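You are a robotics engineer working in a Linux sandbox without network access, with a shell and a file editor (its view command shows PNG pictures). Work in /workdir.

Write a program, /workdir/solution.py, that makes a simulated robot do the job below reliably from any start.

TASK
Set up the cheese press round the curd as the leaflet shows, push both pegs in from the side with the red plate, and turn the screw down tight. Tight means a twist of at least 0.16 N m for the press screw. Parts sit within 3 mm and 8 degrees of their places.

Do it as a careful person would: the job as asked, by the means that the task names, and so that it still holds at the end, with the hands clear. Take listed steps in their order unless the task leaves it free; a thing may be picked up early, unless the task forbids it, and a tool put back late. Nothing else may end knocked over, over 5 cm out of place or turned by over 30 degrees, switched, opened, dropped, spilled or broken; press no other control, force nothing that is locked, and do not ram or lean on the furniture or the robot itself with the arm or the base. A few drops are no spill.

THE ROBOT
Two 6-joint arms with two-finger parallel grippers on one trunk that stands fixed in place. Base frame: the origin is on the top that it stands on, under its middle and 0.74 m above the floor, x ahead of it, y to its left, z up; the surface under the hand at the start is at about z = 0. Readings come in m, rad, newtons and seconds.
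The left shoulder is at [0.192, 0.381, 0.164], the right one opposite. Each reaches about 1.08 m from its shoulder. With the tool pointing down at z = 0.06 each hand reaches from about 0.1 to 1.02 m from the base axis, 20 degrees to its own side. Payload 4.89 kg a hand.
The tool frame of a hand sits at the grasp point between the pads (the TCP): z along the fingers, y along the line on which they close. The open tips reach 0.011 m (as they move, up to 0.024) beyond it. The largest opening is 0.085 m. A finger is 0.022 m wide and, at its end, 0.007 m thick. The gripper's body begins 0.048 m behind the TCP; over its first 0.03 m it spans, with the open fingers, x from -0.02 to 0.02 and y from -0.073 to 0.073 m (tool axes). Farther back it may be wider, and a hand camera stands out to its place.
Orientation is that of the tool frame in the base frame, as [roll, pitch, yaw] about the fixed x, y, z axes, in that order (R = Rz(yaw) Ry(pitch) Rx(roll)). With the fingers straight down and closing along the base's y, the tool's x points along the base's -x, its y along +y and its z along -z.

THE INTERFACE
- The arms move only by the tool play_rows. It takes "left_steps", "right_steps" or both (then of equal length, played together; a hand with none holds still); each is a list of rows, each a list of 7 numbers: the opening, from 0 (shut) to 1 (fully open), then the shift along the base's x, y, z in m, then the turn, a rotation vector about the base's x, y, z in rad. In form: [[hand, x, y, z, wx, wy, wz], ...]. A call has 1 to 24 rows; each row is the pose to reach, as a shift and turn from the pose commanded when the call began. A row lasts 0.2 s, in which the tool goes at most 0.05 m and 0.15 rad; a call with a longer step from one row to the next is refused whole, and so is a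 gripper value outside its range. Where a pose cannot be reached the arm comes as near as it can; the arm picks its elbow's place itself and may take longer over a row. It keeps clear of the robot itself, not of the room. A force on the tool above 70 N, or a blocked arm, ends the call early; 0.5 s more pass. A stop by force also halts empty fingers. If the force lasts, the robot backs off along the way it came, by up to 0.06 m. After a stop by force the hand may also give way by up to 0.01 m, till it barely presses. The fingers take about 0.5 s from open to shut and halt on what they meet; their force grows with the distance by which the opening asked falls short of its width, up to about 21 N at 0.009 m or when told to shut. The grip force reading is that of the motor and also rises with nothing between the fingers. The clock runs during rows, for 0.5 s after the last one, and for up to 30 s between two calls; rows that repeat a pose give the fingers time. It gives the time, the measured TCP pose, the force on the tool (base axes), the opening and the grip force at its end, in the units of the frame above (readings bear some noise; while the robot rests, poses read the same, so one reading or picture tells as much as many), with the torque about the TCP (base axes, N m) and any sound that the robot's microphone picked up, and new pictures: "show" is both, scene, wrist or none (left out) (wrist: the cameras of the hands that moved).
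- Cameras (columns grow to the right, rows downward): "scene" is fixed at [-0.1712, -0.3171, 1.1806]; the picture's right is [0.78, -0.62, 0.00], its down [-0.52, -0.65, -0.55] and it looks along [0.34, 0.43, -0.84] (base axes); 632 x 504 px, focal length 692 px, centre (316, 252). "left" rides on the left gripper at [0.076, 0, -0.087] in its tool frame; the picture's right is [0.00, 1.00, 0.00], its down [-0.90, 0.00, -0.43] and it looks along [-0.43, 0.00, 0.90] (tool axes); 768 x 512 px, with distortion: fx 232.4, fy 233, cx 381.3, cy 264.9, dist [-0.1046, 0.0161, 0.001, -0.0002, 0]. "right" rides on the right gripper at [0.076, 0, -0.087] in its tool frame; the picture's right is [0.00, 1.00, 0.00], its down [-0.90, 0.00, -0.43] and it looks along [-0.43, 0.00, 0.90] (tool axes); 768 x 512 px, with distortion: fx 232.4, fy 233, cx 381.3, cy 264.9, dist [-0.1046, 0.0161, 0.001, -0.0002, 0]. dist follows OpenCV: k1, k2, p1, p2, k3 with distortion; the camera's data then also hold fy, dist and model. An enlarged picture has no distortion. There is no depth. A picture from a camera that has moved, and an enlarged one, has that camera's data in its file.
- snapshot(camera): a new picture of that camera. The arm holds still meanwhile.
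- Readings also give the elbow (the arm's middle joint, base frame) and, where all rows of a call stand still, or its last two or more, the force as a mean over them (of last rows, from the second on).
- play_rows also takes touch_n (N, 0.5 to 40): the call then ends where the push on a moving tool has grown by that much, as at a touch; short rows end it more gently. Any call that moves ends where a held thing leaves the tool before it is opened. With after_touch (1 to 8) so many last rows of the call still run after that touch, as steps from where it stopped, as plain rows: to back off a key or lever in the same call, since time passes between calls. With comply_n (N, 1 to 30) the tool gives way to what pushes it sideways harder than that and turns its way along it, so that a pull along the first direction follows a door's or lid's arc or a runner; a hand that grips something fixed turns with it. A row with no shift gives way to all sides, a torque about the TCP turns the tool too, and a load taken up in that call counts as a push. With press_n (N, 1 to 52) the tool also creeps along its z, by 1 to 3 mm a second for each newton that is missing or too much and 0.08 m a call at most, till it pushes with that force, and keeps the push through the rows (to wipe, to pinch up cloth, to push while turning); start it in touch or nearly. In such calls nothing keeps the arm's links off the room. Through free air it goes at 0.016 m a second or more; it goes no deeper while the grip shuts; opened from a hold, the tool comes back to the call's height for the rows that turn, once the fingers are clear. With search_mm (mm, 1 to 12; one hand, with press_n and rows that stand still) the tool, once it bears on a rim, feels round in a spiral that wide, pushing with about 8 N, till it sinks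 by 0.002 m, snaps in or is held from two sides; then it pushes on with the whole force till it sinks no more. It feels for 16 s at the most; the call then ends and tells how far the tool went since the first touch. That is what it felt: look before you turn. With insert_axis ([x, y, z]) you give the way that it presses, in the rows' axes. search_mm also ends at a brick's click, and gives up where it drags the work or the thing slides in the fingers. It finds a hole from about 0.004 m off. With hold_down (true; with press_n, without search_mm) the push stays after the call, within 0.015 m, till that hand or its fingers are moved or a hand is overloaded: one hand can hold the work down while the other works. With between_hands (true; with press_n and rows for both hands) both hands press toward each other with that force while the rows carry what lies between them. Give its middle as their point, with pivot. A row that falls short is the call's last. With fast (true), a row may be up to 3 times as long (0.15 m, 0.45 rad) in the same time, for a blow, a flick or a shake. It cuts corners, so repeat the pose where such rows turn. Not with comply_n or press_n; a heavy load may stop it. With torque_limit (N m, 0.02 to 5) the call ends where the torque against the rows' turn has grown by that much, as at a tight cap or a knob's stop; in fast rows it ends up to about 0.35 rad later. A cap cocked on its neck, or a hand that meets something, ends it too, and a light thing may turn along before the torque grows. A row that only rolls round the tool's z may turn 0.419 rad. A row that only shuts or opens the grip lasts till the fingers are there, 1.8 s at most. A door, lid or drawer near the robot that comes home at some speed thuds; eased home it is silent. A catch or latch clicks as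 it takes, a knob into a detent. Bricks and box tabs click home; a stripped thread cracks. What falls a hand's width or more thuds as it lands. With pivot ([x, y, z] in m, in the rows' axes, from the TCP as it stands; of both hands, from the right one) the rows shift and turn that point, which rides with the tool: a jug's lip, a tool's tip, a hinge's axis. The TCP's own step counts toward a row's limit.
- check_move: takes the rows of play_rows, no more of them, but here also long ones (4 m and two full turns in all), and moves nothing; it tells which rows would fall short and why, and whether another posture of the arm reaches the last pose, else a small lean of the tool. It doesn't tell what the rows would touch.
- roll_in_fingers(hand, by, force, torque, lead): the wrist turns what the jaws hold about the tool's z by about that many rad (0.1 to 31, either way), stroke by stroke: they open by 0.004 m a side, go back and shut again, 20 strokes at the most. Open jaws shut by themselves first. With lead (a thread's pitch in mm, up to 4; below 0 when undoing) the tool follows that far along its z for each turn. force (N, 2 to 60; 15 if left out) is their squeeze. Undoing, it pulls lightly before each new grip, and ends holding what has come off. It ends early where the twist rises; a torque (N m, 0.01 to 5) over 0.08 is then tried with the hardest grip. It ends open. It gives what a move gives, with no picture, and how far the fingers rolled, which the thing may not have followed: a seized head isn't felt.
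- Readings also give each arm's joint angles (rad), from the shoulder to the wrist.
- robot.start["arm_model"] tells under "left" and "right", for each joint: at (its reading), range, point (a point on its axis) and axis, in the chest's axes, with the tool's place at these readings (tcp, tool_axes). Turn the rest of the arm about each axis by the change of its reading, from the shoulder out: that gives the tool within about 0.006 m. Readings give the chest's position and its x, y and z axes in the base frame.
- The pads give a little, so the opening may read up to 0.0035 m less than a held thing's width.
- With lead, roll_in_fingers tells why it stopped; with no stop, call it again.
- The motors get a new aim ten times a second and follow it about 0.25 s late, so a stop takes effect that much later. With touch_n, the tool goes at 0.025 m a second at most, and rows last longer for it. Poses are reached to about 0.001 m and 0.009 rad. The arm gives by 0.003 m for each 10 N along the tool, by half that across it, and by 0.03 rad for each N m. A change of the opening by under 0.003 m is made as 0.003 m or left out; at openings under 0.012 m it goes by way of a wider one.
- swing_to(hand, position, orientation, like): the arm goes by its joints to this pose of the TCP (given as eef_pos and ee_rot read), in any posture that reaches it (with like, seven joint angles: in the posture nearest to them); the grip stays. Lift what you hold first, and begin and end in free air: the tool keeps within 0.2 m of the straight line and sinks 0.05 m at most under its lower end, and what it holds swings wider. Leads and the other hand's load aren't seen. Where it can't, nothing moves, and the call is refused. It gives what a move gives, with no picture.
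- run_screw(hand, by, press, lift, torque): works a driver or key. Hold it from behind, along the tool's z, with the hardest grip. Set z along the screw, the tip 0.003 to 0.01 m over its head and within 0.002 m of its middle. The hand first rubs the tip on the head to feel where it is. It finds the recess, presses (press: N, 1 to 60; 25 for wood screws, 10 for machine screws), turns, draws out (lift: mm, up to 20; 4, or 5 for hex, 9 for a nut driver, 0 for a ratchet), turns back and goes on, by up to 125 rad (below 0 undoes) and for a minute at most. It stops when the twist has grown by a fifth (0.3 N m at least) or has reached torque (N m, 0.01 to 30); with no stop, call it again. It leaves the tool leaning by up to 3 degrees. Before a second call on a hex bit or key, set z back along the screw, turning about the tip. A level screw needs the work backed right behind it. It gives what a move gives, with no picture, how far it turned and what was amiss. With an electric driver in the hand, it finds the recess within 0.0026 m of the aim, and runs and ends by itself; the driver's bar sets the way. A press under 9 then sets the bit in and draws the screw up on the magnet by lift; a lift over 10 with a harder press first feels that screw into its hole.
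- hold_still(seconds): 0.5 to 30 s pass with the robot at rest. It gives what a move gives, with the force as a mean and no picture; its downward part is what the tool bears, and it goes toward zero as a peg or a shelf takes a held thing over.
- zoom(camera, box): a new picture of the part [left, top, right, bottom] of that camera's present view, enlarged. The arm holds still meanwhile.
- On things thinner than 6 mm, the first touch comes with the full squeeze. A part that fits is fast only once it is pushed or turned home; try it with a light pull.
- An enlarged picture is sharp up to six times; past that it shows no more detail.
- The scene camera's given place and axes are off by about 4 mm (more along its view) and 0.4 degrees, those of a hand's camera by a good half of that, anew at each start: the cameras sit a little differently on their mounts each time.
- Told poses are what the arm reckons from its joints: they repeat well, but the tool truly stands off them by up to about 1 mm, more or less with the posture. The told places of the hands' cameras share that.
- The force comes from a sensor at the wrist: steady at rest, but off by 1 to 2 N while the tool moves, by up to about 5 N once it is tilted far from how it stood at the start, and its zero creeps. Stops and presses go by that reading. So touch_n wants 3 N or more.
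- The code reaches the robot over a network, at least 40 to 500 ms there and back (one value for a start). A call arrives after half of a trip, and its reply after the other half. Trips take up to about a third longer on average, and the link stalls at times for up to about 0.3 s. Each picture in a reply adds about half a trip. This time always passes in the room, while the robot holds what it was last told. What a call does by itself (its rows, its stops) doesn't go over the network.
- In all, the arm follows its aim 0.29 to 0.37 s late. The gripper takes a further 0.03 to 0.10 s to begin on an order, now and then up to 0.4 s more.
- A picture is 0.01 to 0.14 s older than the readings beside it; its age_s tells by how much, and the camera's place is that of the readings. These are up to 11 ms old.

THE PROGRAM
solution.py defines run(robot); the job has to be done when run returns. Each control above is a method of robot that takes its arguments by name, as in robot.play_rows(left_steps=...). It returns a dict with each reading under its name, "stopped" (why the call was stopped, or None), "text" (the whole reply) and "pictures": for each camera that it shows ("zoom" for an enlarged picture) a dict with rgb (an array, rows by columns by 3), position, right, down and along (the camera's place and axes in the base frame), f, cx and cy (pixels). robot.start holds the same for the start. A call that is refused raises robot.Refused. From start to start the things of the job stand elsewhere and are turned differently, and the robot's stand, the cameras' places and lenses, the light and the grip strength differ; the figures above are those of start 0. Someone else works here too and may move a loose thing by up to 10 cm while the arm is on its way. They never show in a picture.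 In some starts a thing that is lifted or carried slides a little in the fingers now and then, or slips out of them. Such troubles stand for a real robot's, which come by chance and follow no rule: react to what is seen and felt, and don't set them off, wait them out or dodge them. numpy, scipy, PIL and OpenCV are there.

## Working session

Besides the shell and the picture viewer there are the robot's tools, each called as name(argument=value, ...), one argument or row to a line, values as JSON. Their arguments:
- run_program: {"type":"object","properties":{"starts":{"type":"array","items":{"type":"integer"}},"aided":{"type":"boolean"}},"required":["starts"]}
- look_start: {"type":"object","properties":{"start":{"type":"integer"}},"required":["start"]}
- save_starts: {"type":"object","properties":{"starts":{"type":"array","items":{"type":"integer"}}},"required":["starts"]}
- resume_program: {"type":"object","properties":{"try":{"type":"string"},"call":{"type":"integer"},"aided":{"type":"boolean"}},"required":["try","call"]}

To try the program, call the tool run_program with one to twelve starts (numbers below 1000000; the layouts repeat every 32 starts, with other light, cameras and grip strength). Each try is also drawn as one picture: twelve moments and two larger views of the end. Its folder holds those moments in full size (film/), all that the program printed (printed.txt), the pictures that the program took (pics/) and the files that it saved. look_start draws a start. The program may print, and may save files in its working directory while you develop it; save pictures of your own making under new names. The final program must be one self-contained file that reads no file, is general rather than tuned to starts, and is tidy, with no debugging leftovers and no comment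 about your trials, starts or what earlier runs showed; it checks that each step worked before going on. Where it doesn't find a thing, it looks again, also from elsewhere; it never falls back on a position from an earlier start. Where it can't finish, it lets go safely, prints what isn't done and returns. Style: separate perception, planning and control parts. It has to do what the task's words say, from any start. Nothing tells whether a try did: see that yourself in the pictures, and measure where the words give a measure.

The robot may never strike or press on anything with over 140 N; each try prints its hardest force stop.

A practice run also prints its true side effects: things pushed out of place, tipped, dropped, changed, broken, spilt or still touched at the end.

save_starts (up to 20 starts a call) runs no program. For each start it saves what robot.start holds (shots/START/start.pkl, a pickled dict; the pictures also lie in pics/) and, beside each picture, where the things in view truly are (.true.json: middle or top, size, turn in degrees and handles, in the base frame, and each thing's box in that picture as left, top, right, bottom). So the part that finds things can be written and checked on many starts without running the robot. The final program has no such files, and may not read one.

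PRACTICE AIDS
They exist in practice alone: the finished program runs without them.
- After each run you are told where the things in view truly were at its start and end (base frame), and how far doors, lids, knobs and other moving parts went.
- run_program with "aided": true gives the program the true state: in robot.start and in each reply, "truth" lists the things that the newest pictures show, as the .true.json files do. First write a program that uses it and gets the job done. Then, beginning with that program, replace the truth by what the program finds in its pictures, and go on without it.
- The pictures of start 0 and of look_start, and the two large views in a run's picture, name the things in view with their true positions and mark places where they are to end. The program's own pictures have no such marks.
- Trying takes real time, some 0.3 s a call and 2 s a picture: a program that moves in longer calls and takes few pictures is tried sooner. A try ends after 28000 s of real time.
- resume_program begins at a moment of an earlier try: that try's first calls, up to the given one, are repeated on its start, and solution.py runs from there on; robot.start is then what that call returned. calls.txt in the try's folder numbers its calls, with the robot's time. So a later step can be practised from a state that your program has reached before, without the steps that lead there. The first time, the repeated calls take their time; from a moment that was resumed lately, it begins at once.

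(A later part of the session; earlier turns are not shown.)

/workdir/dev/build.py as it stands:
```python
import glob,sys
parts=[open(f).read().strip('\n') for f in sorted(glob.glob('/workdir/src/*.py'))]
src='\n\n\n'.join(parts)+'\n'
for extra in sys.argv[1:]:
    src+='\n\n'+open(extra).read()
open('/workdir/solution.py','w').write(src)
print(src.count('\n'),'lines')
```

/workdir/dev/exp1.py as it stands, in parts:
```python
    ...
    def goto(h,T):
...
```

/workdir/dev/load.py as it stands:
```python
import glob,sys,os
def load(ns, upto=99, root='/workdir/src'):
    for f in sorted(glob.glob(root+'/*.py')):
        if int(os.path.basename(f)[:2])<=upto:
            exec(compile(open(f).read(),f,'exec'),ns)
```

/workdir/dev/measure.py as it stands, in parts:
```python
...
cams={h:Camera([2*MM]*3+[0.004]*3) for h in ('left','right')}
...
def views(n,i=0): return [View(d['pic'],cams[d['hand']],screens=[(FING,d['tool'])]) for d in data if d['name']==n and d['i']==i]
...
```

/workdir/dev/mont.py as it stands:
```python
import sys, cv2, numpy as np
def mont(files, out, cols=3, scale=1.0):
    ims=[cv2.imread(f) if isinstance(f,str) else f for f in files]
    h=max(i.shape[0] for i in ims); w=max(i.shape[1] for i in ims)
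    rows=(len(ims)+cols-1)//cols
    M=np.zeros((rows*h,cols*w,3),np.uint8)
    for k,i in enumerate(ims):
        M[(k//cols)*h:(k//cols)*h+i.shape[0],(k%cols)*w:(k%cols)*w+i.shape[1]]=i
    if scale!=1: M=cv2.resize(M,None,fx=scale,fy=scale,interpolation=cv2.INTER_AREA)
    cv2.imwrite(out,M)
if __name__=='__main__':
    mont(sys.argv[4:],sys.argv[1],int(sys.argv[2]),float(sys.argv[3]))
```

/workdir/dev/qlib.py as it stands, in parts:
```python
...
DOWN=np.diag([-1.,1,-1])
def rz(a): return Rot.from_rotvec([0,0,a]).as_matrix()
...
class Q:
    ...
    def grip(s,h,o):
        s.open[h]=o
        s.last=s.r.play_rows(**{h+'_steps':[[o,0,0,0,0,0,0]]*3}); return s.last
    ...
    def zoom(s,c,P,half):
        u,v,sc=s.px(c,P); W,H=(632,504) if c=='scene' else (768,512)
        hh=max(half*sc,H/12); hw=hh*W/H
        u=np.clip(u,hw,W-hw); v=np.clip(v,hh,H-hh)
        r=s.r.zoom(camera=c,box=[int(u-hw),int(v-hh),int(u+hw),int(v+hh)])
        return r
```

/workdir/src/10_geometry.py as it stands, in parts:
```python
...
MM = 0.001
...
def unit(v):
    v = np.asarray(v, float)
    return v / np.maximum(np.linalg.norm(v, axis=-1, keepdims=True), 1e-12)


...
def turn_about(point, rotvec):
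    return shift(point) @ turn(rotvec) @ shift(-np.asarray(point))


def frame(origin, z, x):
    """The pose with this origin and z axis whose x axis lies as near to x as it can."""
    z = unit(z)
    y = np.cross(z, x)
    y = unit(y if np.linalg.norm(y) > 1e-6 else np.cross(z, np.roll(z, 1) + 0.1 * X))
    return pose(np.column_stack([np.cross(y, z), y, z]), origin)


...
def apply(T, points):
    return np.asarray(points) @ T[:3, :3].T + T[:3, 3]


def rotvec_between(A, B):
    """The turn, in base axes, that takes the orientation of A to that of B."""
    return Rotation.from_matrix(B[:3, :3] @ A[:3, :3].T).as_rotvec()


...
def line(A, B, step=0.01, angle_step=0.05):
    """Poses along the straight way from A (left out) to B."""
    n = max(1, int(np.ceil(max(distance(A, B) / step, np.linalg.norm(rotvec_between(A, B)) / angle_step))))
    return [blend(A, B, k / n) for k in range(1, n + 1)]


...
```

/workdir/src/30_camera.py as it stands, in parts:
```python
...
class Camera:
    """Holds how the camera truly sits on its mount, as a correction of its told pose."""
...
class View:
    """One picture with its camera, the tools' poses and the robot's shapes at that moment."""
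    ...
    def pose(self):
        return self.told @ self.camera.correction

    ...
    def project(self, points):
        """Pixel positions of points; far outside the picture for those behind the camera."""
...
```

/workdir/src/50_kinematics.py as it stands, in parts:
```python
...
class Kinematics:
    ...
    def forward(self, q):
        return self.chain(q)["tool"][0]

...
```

View /workdir/viz/a.png

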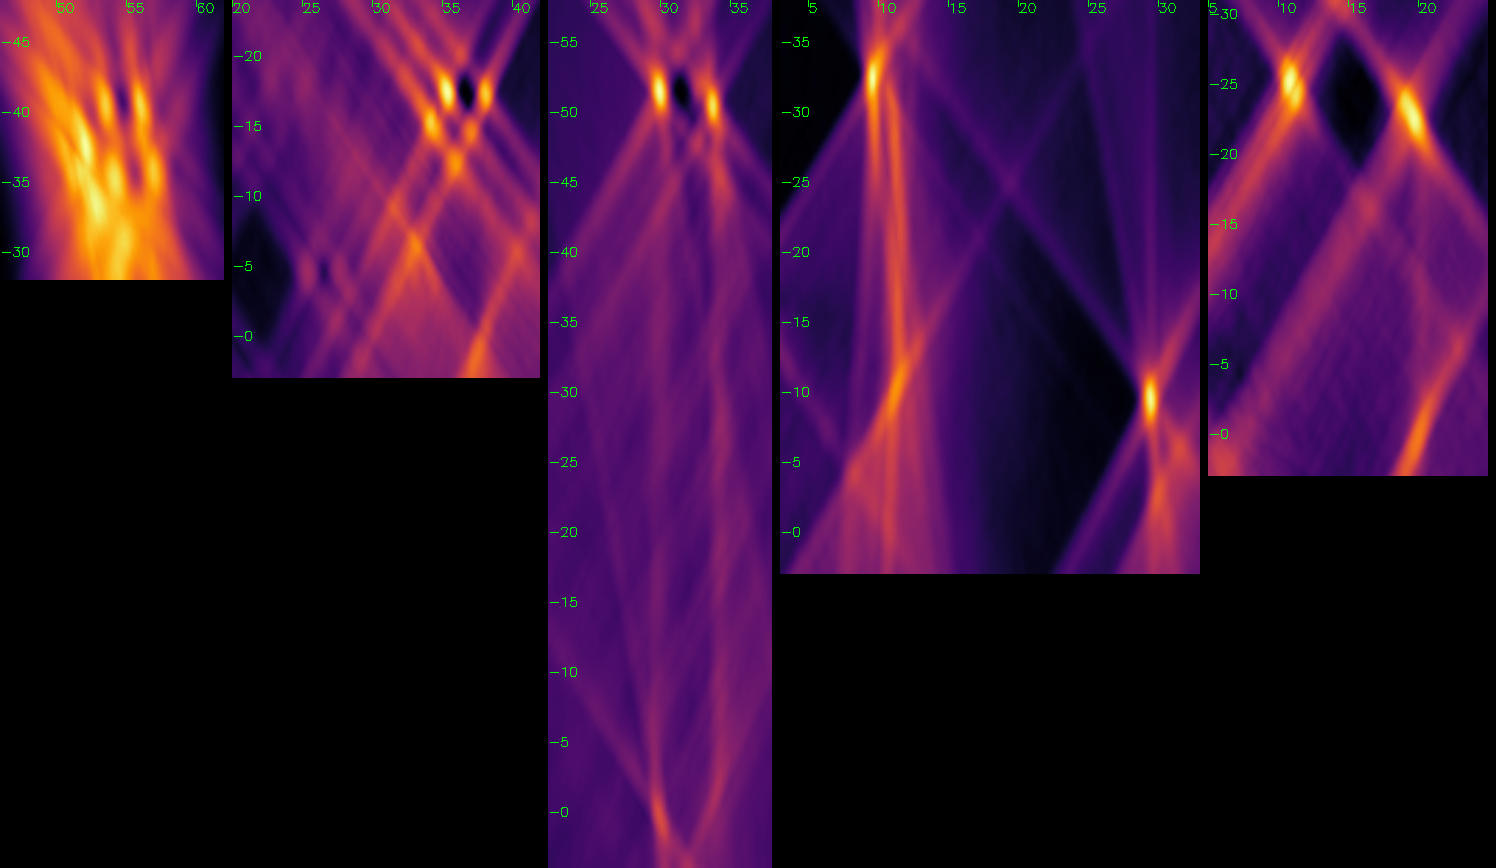

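```bash
cd /workdir; sed -i '1s/.*/exec(open("\/workdir\/dev\/rz.py").read().split("\\nif __name__")[0])/' dev/t.py; python3 dev/t.py
```

```text
left [ 0.07540837  0.00011473 -0.08644805] [0.00118328 0.00102239 0.00022181]
right [ 7.56189918e-02  2.77659481e-05 -8.77204776e-02] [0.00123329 0.00092969 0.00026648]
cross beam hy=18.11(0.04) h=22.96(0.21) r=1.70(0.22) sx=88.05(0.05) ax=9.23(0.05) ay=10.23(0.05) nr=13.93(0.06) nh=27.65(0.25) ni=7.86(0.10) nc=7.60(0.10) sup 0.96 [0.1808 0.0253 0.015 ]
  peaks [(2.0, 34.0, 0.55), (10.4, 33.8, 0.36), (7.8, 28.0, 1.0), (14.0, 27.6, 0.88), (6.4, 25.8, 0.94), (17.8, 21.4, 0.43), (3.0, 19.2, 0.51), (8.2, 18.2, 0.67), (11.4, 18.2, 0.4)]
press post hx=13.87(0.19) hy=14.33(0.36) r=1.26(0.79) z0=22.52(0.83) z1=142.47(0.41) ax=8.73(0.39) ay=9.97(0.49) bx=9.13(0.09) by=10.01(0.11) bi=1.93(0.17) bh=2.52(0.35) pz=170.54(0.44) pr=4.07(0.26) sup 0.93 [ 0.1811 -0.1839  0.0949]
press post hx=14.08(0.32) hy=15.29(0.21) r=3.22(0.99) z0=24.44(0.68) z1=142.89(0.35) ax=8.41(0.37) ay=9.56(0.31) bx=9.01(0.11) by=9.99(0.10) bi=1.82(0.19) bh=2.32(0.32) pz=170.76(0.46) pr=4.01(0.28) sup 0.94 [ 0.5927 -0.2349  0.0955]
0
locking peg rt=2.07(0.16) zt=4.54(0.23) rs=3.74(0.02) zh=44.85(0.16) rh=7.65(0.04) c=0.15(0.10) L=60.61(0.16) sup 0.92 [ 0.2527 -0.1949  0.006 ]
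[ 0.8355078  -0.54130029  0.09444958]
(np.float64(3.665191429188092), 0.5235987755982988)
press screw rs=4.58(0.02) zh=59.62(0.12) rh=9.75(0.05) zk=71.34(0.12) L=86.82(0.11) rl=9.53(0.06) dl=15.94(0.07) q=1.82(0.21) sup 0.74 [ 0.4065 -0.3356  0.0134]
[[-0.63759395  0.54583062 -0.54363856  0.43008928]
 [-0.59606649  0.09751548  0.79699151 -0.37017155]
 [ 0.48803555  0.8322017   0.26317606  0.00196344]]
```

View /workdir/viz/a.png

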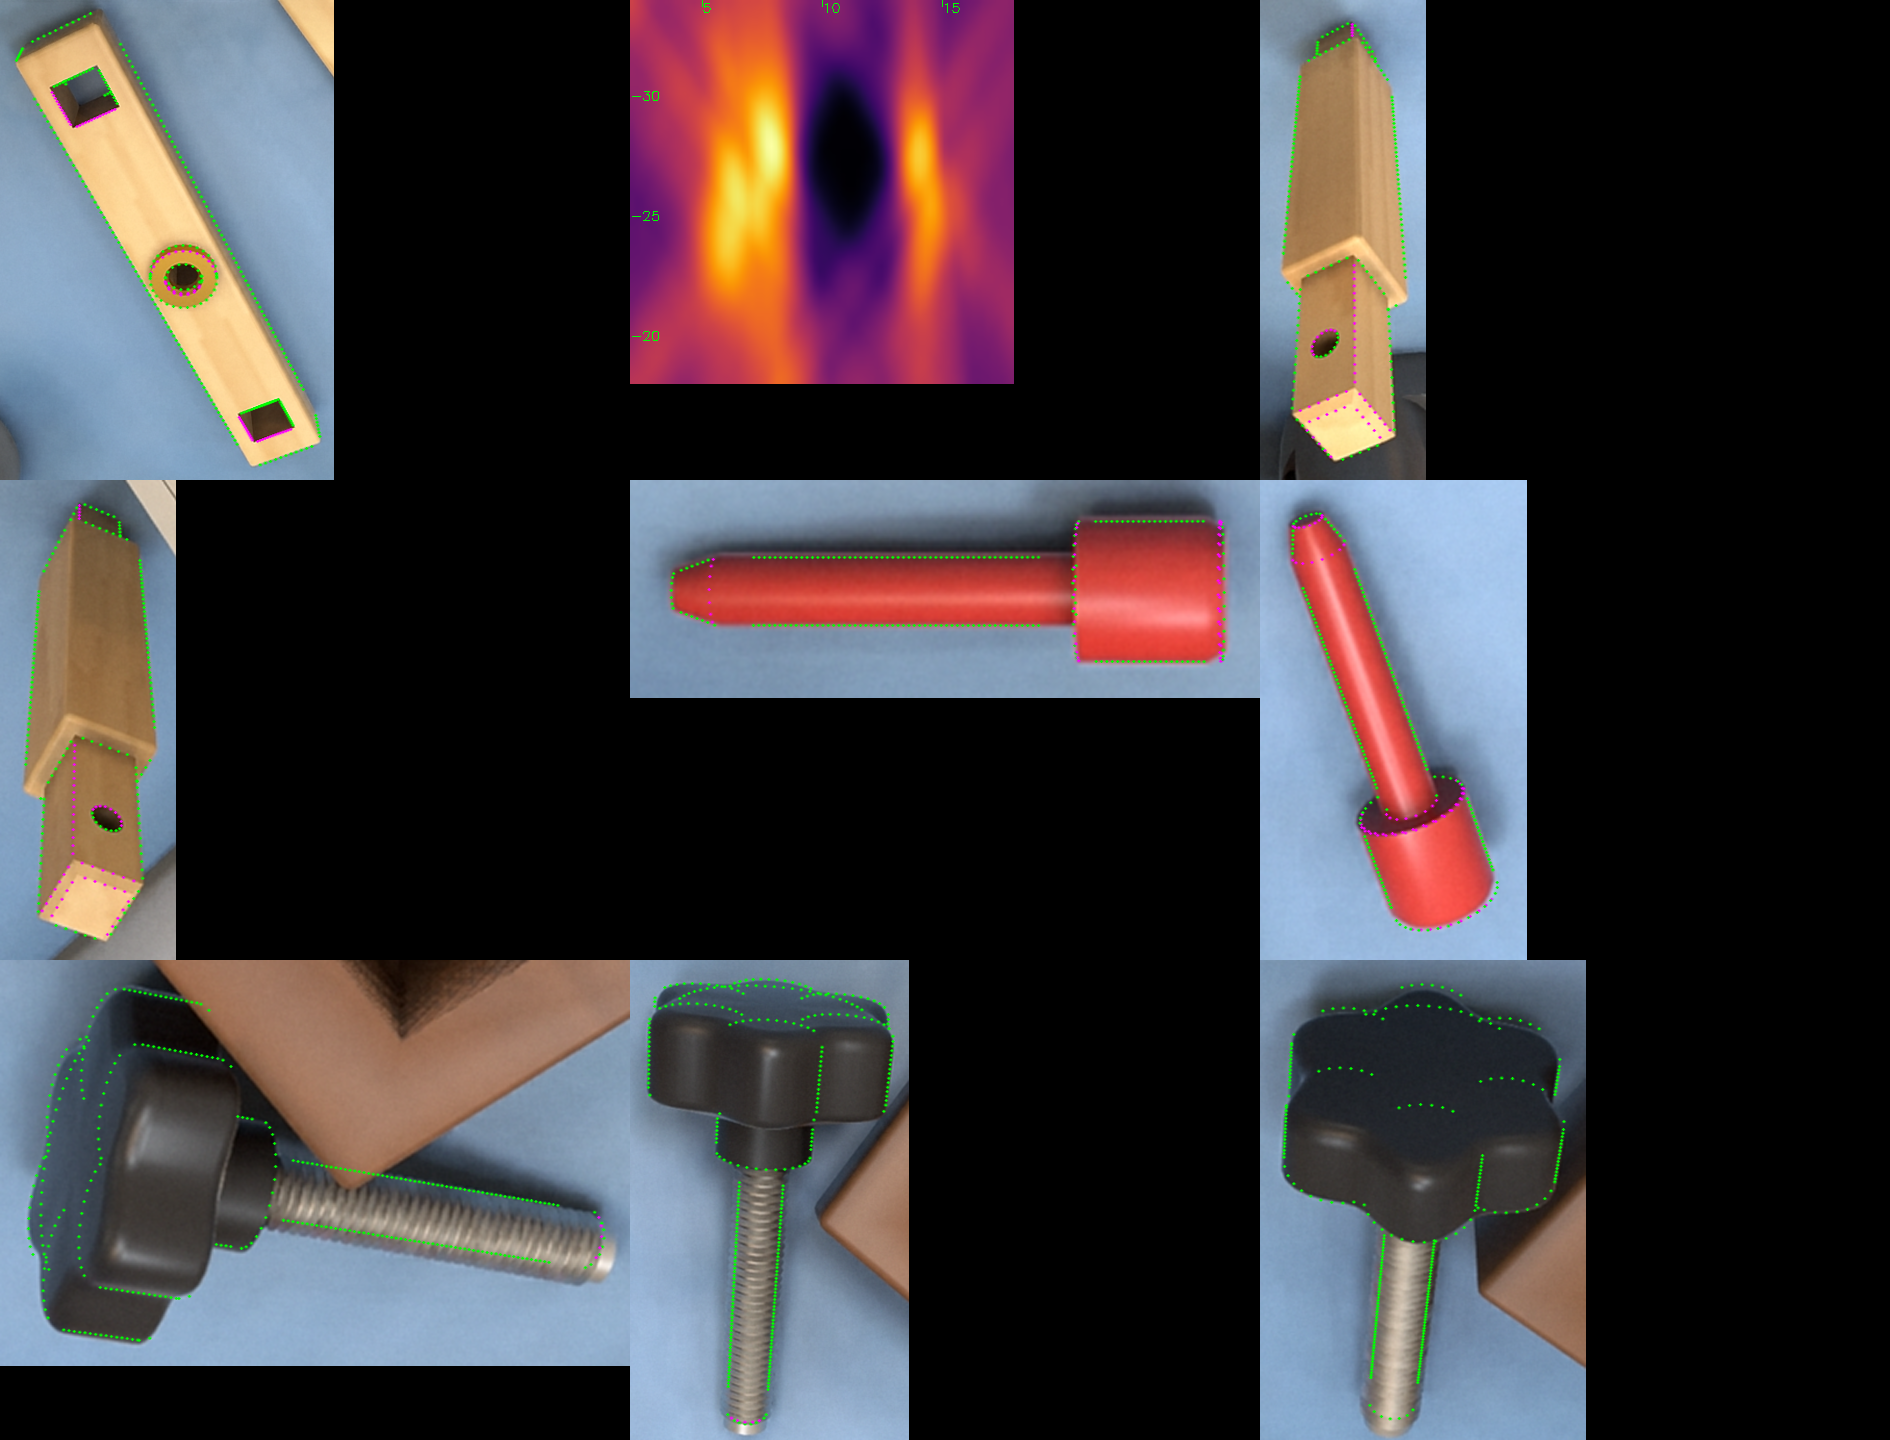

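```bash
cd /workdir; cat > dev/t.py <<'EOF'
exec(open("/workdir/dev/rz.py").read().split("\nif __name__")[0])
for h in ('left','right'):
    D=[d for d in data if d['hand']==h]
    A=np.vstack([np.hstack([d['tool'][:3,:3],np.eye(3)]) for d in D]); b=np.concatenate([d['pic']['position']-d['tool'][:3,3] for d in D])
    x=np.linalg.lstsq(np.vstack([A,[0,0,1,0,0,0]]),np.append(b,-0.087),rcond=None)[0]; print(h,np.round(x*1000,2),np.round((A@x-b).reshape(-1,3).std(0)*1000,2))
    Rm=frame([0,0,0],[-0.4307,0,0.9025],Y)
    W=np.array([rotvec_between(d['tool']@Rm,View(d['pic'],cams[h]).told) for d in D])
    x=np.linalg.lstsq(A,W.ravel(),rcond=1e-2)[0]; print('  rot',np.round(x*1000,2),np.round((A@x-W.ravel()).reshape(-1,3).std(0)*1000,2))
for s in range(8):
    st=pickle.load(open(f'/workdir/shots/{s}/start.pkl','rb')); o=[]
    for h in ('left','right'):
        T=pose(Rotation.from_euler('xyz',st[h+'_ee_rot']).as_matrix(),st[h+'_eef_pos'])
        o.append(np.round((st['pictures'][h]['position']-apply(T,[0.0756,0,-0.087]))*1000,1))
    print(s,o)
EOF
python3 dev/t.py
```

```text
left [ 7.550e+01  5.000e-02 -8.698e+01 -4.500e-01  1.400e+00 -5.400e-01] [0.36 0.39 0.22]
  rot [ 0.21  1.86  0.41  1.99  0.43 -0.41] [1.95 1.64 2.27]
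right [ 7.562e+01  6.000e-02 -8.696e+01  3.600e-01  1.430e+00  7.600e-01] [0.32 0.35 0.27]
  rot [ 0.12  1.2   0.49  2.08 -0.02 -0.48] [2.34 1.85 0.72]
0 [array([-1.5, -0.5, -0.8]), array([-1.3,  0.5,  0.6])]
1 [array([-0.8, -1.6, -0.9]), array([-1.4, -0.5,  0.7])]
2 [array([-0.7,  1.6, -0.5]), array([0. , 1.4, 0.7])]
3 [array([ 0. , -0.9, -0.6]), array([-0.5, -1.1,  0.6])]
4 [array([-0.9,  0.6, -0.6]), array([-0.9,  1.1,  0.4])]
5 [array([ 0.2, -1.4, -0.5]), array([-0.8, -1.4,  0.7])]
6 [array([ 1.2,  0.9, -0.9]), array([ 1.6, -0.3,  1. ])]
7 [array([-1.5, -0.4, -0.7]), array([-1.5,  0.2,  0.5])]
```

```bash
cd /workdir; python3 - <<'EOF'
s=open('dev/exp1.py').read()
head=s[:s.index("    T={}\n")]
open('dev/exphead.py','w').write(head+'''    T={}
    for t in robot.start['truth']: T.setdefault(t['name'],[]).append(t)
    out=[]
    def tool(h):
        p,R=q.pose(h); return pose(R,p)
    def keep(name,r,c,h):
        out.append(dict(name=name,hand=h,cam=c,pic=list(r['pictures'].values())[0],tool=tool(h),gap=q.last[h+'_finger_gap'],q=q.last[h+'_joint angles'],tools={a:tool(a) for a in ('left','right')}))
    def still():
        q.last=robot.hold_still(seconds=0.5)
''')
EOF
cat dev/exphead.py > dev/exp2.py; cat >> dev/exp2.py <<'EOF'
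    h='left'
    goto('right',pose(rz(-0.6)@DOWN,[0.55,-0.62,0.34]))
    S=robot.start['pictures']['scene']['position']; P=np.array([0.36,-0.05,0.36]); az=np.arctan2(P[1]-S[1],P[0]-S[0])
    for yaw in (az-np.pi/2,az-np.pi):
        print(goto(h,pose(rz(yaw)@DOWN,P)))
        for o in (1,0.2):
            q.grip(h,o); still()
            keep('grip',q.zoom('scene',P+[0,0,0.07],0.11),'scene',h)
    for o in (1,0.7,0.4,0.15):
        q.grip(h,o); still()
        keep('fingers',robot.zoom(camera=h,box=[250,240,514,416]),h,h)
        keep('full',robot.snapshot(camera=h),h,h)
    q.grip(h,1)
    for yaw,p,tilt in ((0,(0.3,0.2,0.3),0),(1,(0.3,0.2,0.3),0),(2,(0.3,0.2,0.3),0),(-1,(0.3,0.2,0.3),0),(-2,(0.3,0.2,0.3),0),(0,(0.4,0.6,0.2),0),(0,(0.4,0.6,0.2),0.5),(0,(0.4,0.2,0.25),-0.5),(0,(0.45,-0.2,0.3),0)):
        if goto(h,turn_about(p,Y*tilt)@pose(rz(yaw)@DOWN,p)):
            a=tool(h); still(); 
            keep('mount',robot.snapshot(camera=h),h,h)
            v=View(out[-1]['pic'],Camera([1]*6)); b=tool(h)
            print(yaw,p,'settle',np.round((b[:3,3]-a[:3,3])*1e3,1),np.round(rotvec_between(a,b)*1e3,1),'cam',np.round((v.eye-apply(b,[0.0756,0,-0.087]))*1e3,2),np.round(rotvec_between(b@frame([0,0,0],[-0.4307,0,0.9025],Y),v.told)*1e3,1),
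               'fk',np.round((K[h].forward(np.array(q.last[h+'_joint angles'])[K[h].JOINTS])-b)[:3,3]*1e3,1))
    goto(h,pose(rz(0.3)@DOWN,[0.4,0.4,0.3]))
    keep('full',robot.snapshot(camera='scene'),'scene',h)
    pickle.dump(out,open('views.pkl','wb'))
EOF
python3 dev/build.py dev/exp2.py
```

```text
646 lines
```

run_program(
  starts=[13],
  aided=true,
)

```text
start 13: the program ran to its end; ended at 77 s after 62 calls; force stops 0; side effects: none; picture: runs/006_start13/film.png
truly, at the start (base frame, m): cheese press base middle [0.355, 0.115, 0.021], turned -90.0 degrees; press post middle [0.276, -0.112, 0.096], turned 83.0 degrees; locking peg middle [0.164, 0.033, 0.006], turned 36.0 degrees; press post middle [0.184, -0.068, 0.096], turned 81.0 degrees; locking peg middle [0.644, -0.21, 0.006], turned -63.0 degrees; whey dish middle [0.079, 0.264, 0.012], turned 5.0 degrees; drainer middle [0.221, 0.316, 0.009], turned 62.0 degrees; round curd middle [0.582, 0.464, 0.018], turned 128.0 degrees; mould hoop middle [0.386, 0.32, 0.026], turned 0.0 degrees; follower middle [0.18, 0.15, 0.017], turned 163.0 degrees; pressure block middle [0.191, -0.159, 0.013], turned 103.0 degrees; cross beam middle [0.251, 0.068, 0.015], turned -90.0 degrees; press screw middle [0.467, 0.128, 0.016], turned 113.0 degrees; leaflet middle [0.619, 0.155, 0.133], turned -90.0 degrees; post holder middle [0.445, -0.14, 0.017], turned -90.0 degrees; curd saucer middle [0.41, 0.435, 0.004], turned -90.0 degrees
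truly, at the end (base frame, m): cheese press base middle [0.355, 0.115, 0.021], turned -90.0 degrees; press post middle [0.276, -0.112, 0.096], turned 83.0 degrees; locking peg middle [0.164, 0.033, 0.006], turned 36.0 degrees; press post middle [0.184, -0.068, 0.096], turned 81.0 degrees; locking peg middle [0.644, -0.21, 0.006], turned -63.0 degrees; whey dish middle [0.079, 0.264, 0.012], turned 5.0 degrees; drainer middle [0.221, 0.316, 0.009], turned 62.0 degrees; round curd middle [0.582, 0.464, 0.018], turned 128.0 degrees; mould hoop middle [0.386, 0.32, 0.026], turned 0.0 degrees; follower middle [0.18, 0.15, 0.017], turned 163.0 degrees; pressure block middle [0.191, -0.159, 0.013], turned 103.0 degrees; cross beam middle [0.251, 0.068, 0.015], turned -90.0 degrees; press screw middle [0.467, 0.128, 0.016], turned 113.0 degrees; leaflet middle [0.618, -0.715, 0.133], turned -90.0 degrees; curd saucer middle [0.41, 0.435, 0.004], turned -90.0 degrees; door gable middle [0.475, -0.475, 0.059], turned -90.0 degrees
True
True
0 (0.3, 0.2, 0.3) settle [ 0.   0.  -0.1] [1.2 0.  9.2] cam [ 1.47 -1.14 -1.05] [-2.2  0.8  0.3] fk [-0.3  0.2 -0.7]
1 (0.3, 0.2, 0.3) settle [0. 0. 0.] [1.2 1.8 0. ] cam [ 1.29 -1.01 -1.02] [-2.6 -1.3  0.4] fk [ 0.5  0.3 -0.3]
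2 (0.3, 0.2, 0.3) settle [0.  0.  0.1] [-0.  0. -2.] cam [ 1.87 -1.25 -1.25] [-1.8  0.6  2.1] fk [ 0.3  0.1 -0.4]
-1 (0.3, 0.2, 0.3) settle [0. 0. 0.] [-0.  0.  2.] cam [ 1.03 -1.04 -0.9 ] [-1.  -0.3  0.1] fk [ 0.2 -0.1 -0.3]
-2 (0.3, 0.2, 0.3) settle [0. 0. 0.] [ 0. -0.  2.] cam [ 1.49 -0.98 -0.83] [-1.7  0.1  0.7] fk [0.2 0.2 0.2]
0 (0.4, 0.6, 0.2) settle [ 0.  -0.2  0.1] [ 0.  0. -1.] cam [ 1.2  -1.19 -0.9 ] [-0.9  0.8 -0.1] fk [0.2 0.3 0.4]
0 (0.4, 0.6, 0.2) settle [-0.1  0.1 -0.1] [-0.9 -0.   1.5] cam [ 1.21 -0.92 -0.64] [-2.7  0.3  0.5] fk [-0.2 -0.1  0.4]
0 (0.4, 0.2, 0.25) settle [ 0.2  0.1 -0.1] [0. 0. 0.] cam [ 1.15 -0.85 -0.84] [-2.1  0.5  0.5] fk [-0.1 -0.3  0. ]
0 (0.45, -0.2, 0.3) settle [0.  0.1 0. ] [-4.  0.  1.] cam [ 1.1  -0.93 -0.9 ] [-1.7 -0.1  0.7] fk [0.  0.  0.2]
```

```bash
cd /workdir; cat > dev/t.py <<'EOF'
import sys,pickle; sys.path.insert(0,'/workdir/dev')
from load import load; load(globals())
from mont import mont
D=pickle.load(open('/workdir/runs/006_start13/views.pkl','rb'))
ims=[]
for k,d in enumerate([d for d in D if d['name']=='grip']):
    v=View(d['pic'],Camera([1]*6)); T=d['tool']
    ax=0 if k<2 else 1
    ax=int(np.argmin(np.abs(T[:3,:2].T@unit(T[:3,3]-v.eye))))
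    a=np.arange(-110,110,0.4); z=np.arange(-200,35,0.4)
    P=MM*(a[None,:,None]*np.eye(3)[ax]+z[:,None,None]*Z)
    im=cv2.remap(v.rgb[...,::-1].copy(),v.project(apply(T,P)).astype(np.float32),None,1)
    im=(255*(im/255.)**0.6).astype(np.uint8)
    for t in range(-100,110,20): cv2.line(im,(int((t+110)/.4),0),(int((t+110)/.4),600),(0,255,0),1); cv2.putText(im,str(t),(int((t+110)/.4),12),0,0.4,(0,0,255))
    for t in range(-200,35,20): cv2.line(im,(0,int((t+200)/.4)),(600,int((t+200)/.4)),(0,255,0),1); cv2.putText(im,str(t),(0,int((t+200)/.4)),0,0.4,(0,0,255))
    ims.append(im); print(ax,d['gap'])
mont(ims,'/workdir/viz/a.png',2)
mont([(255*(d['pic']['rgb'][...,::-1]/255.)**0.7).astype(np.uint8) for d in D if d['name']=='fingers'][::2],'/workdir/viz/b.png',2)
EOF
python3 dev/t.py
```

```text
0 0.0851
0 0.0176
1 0.0848
1 0.0173
```

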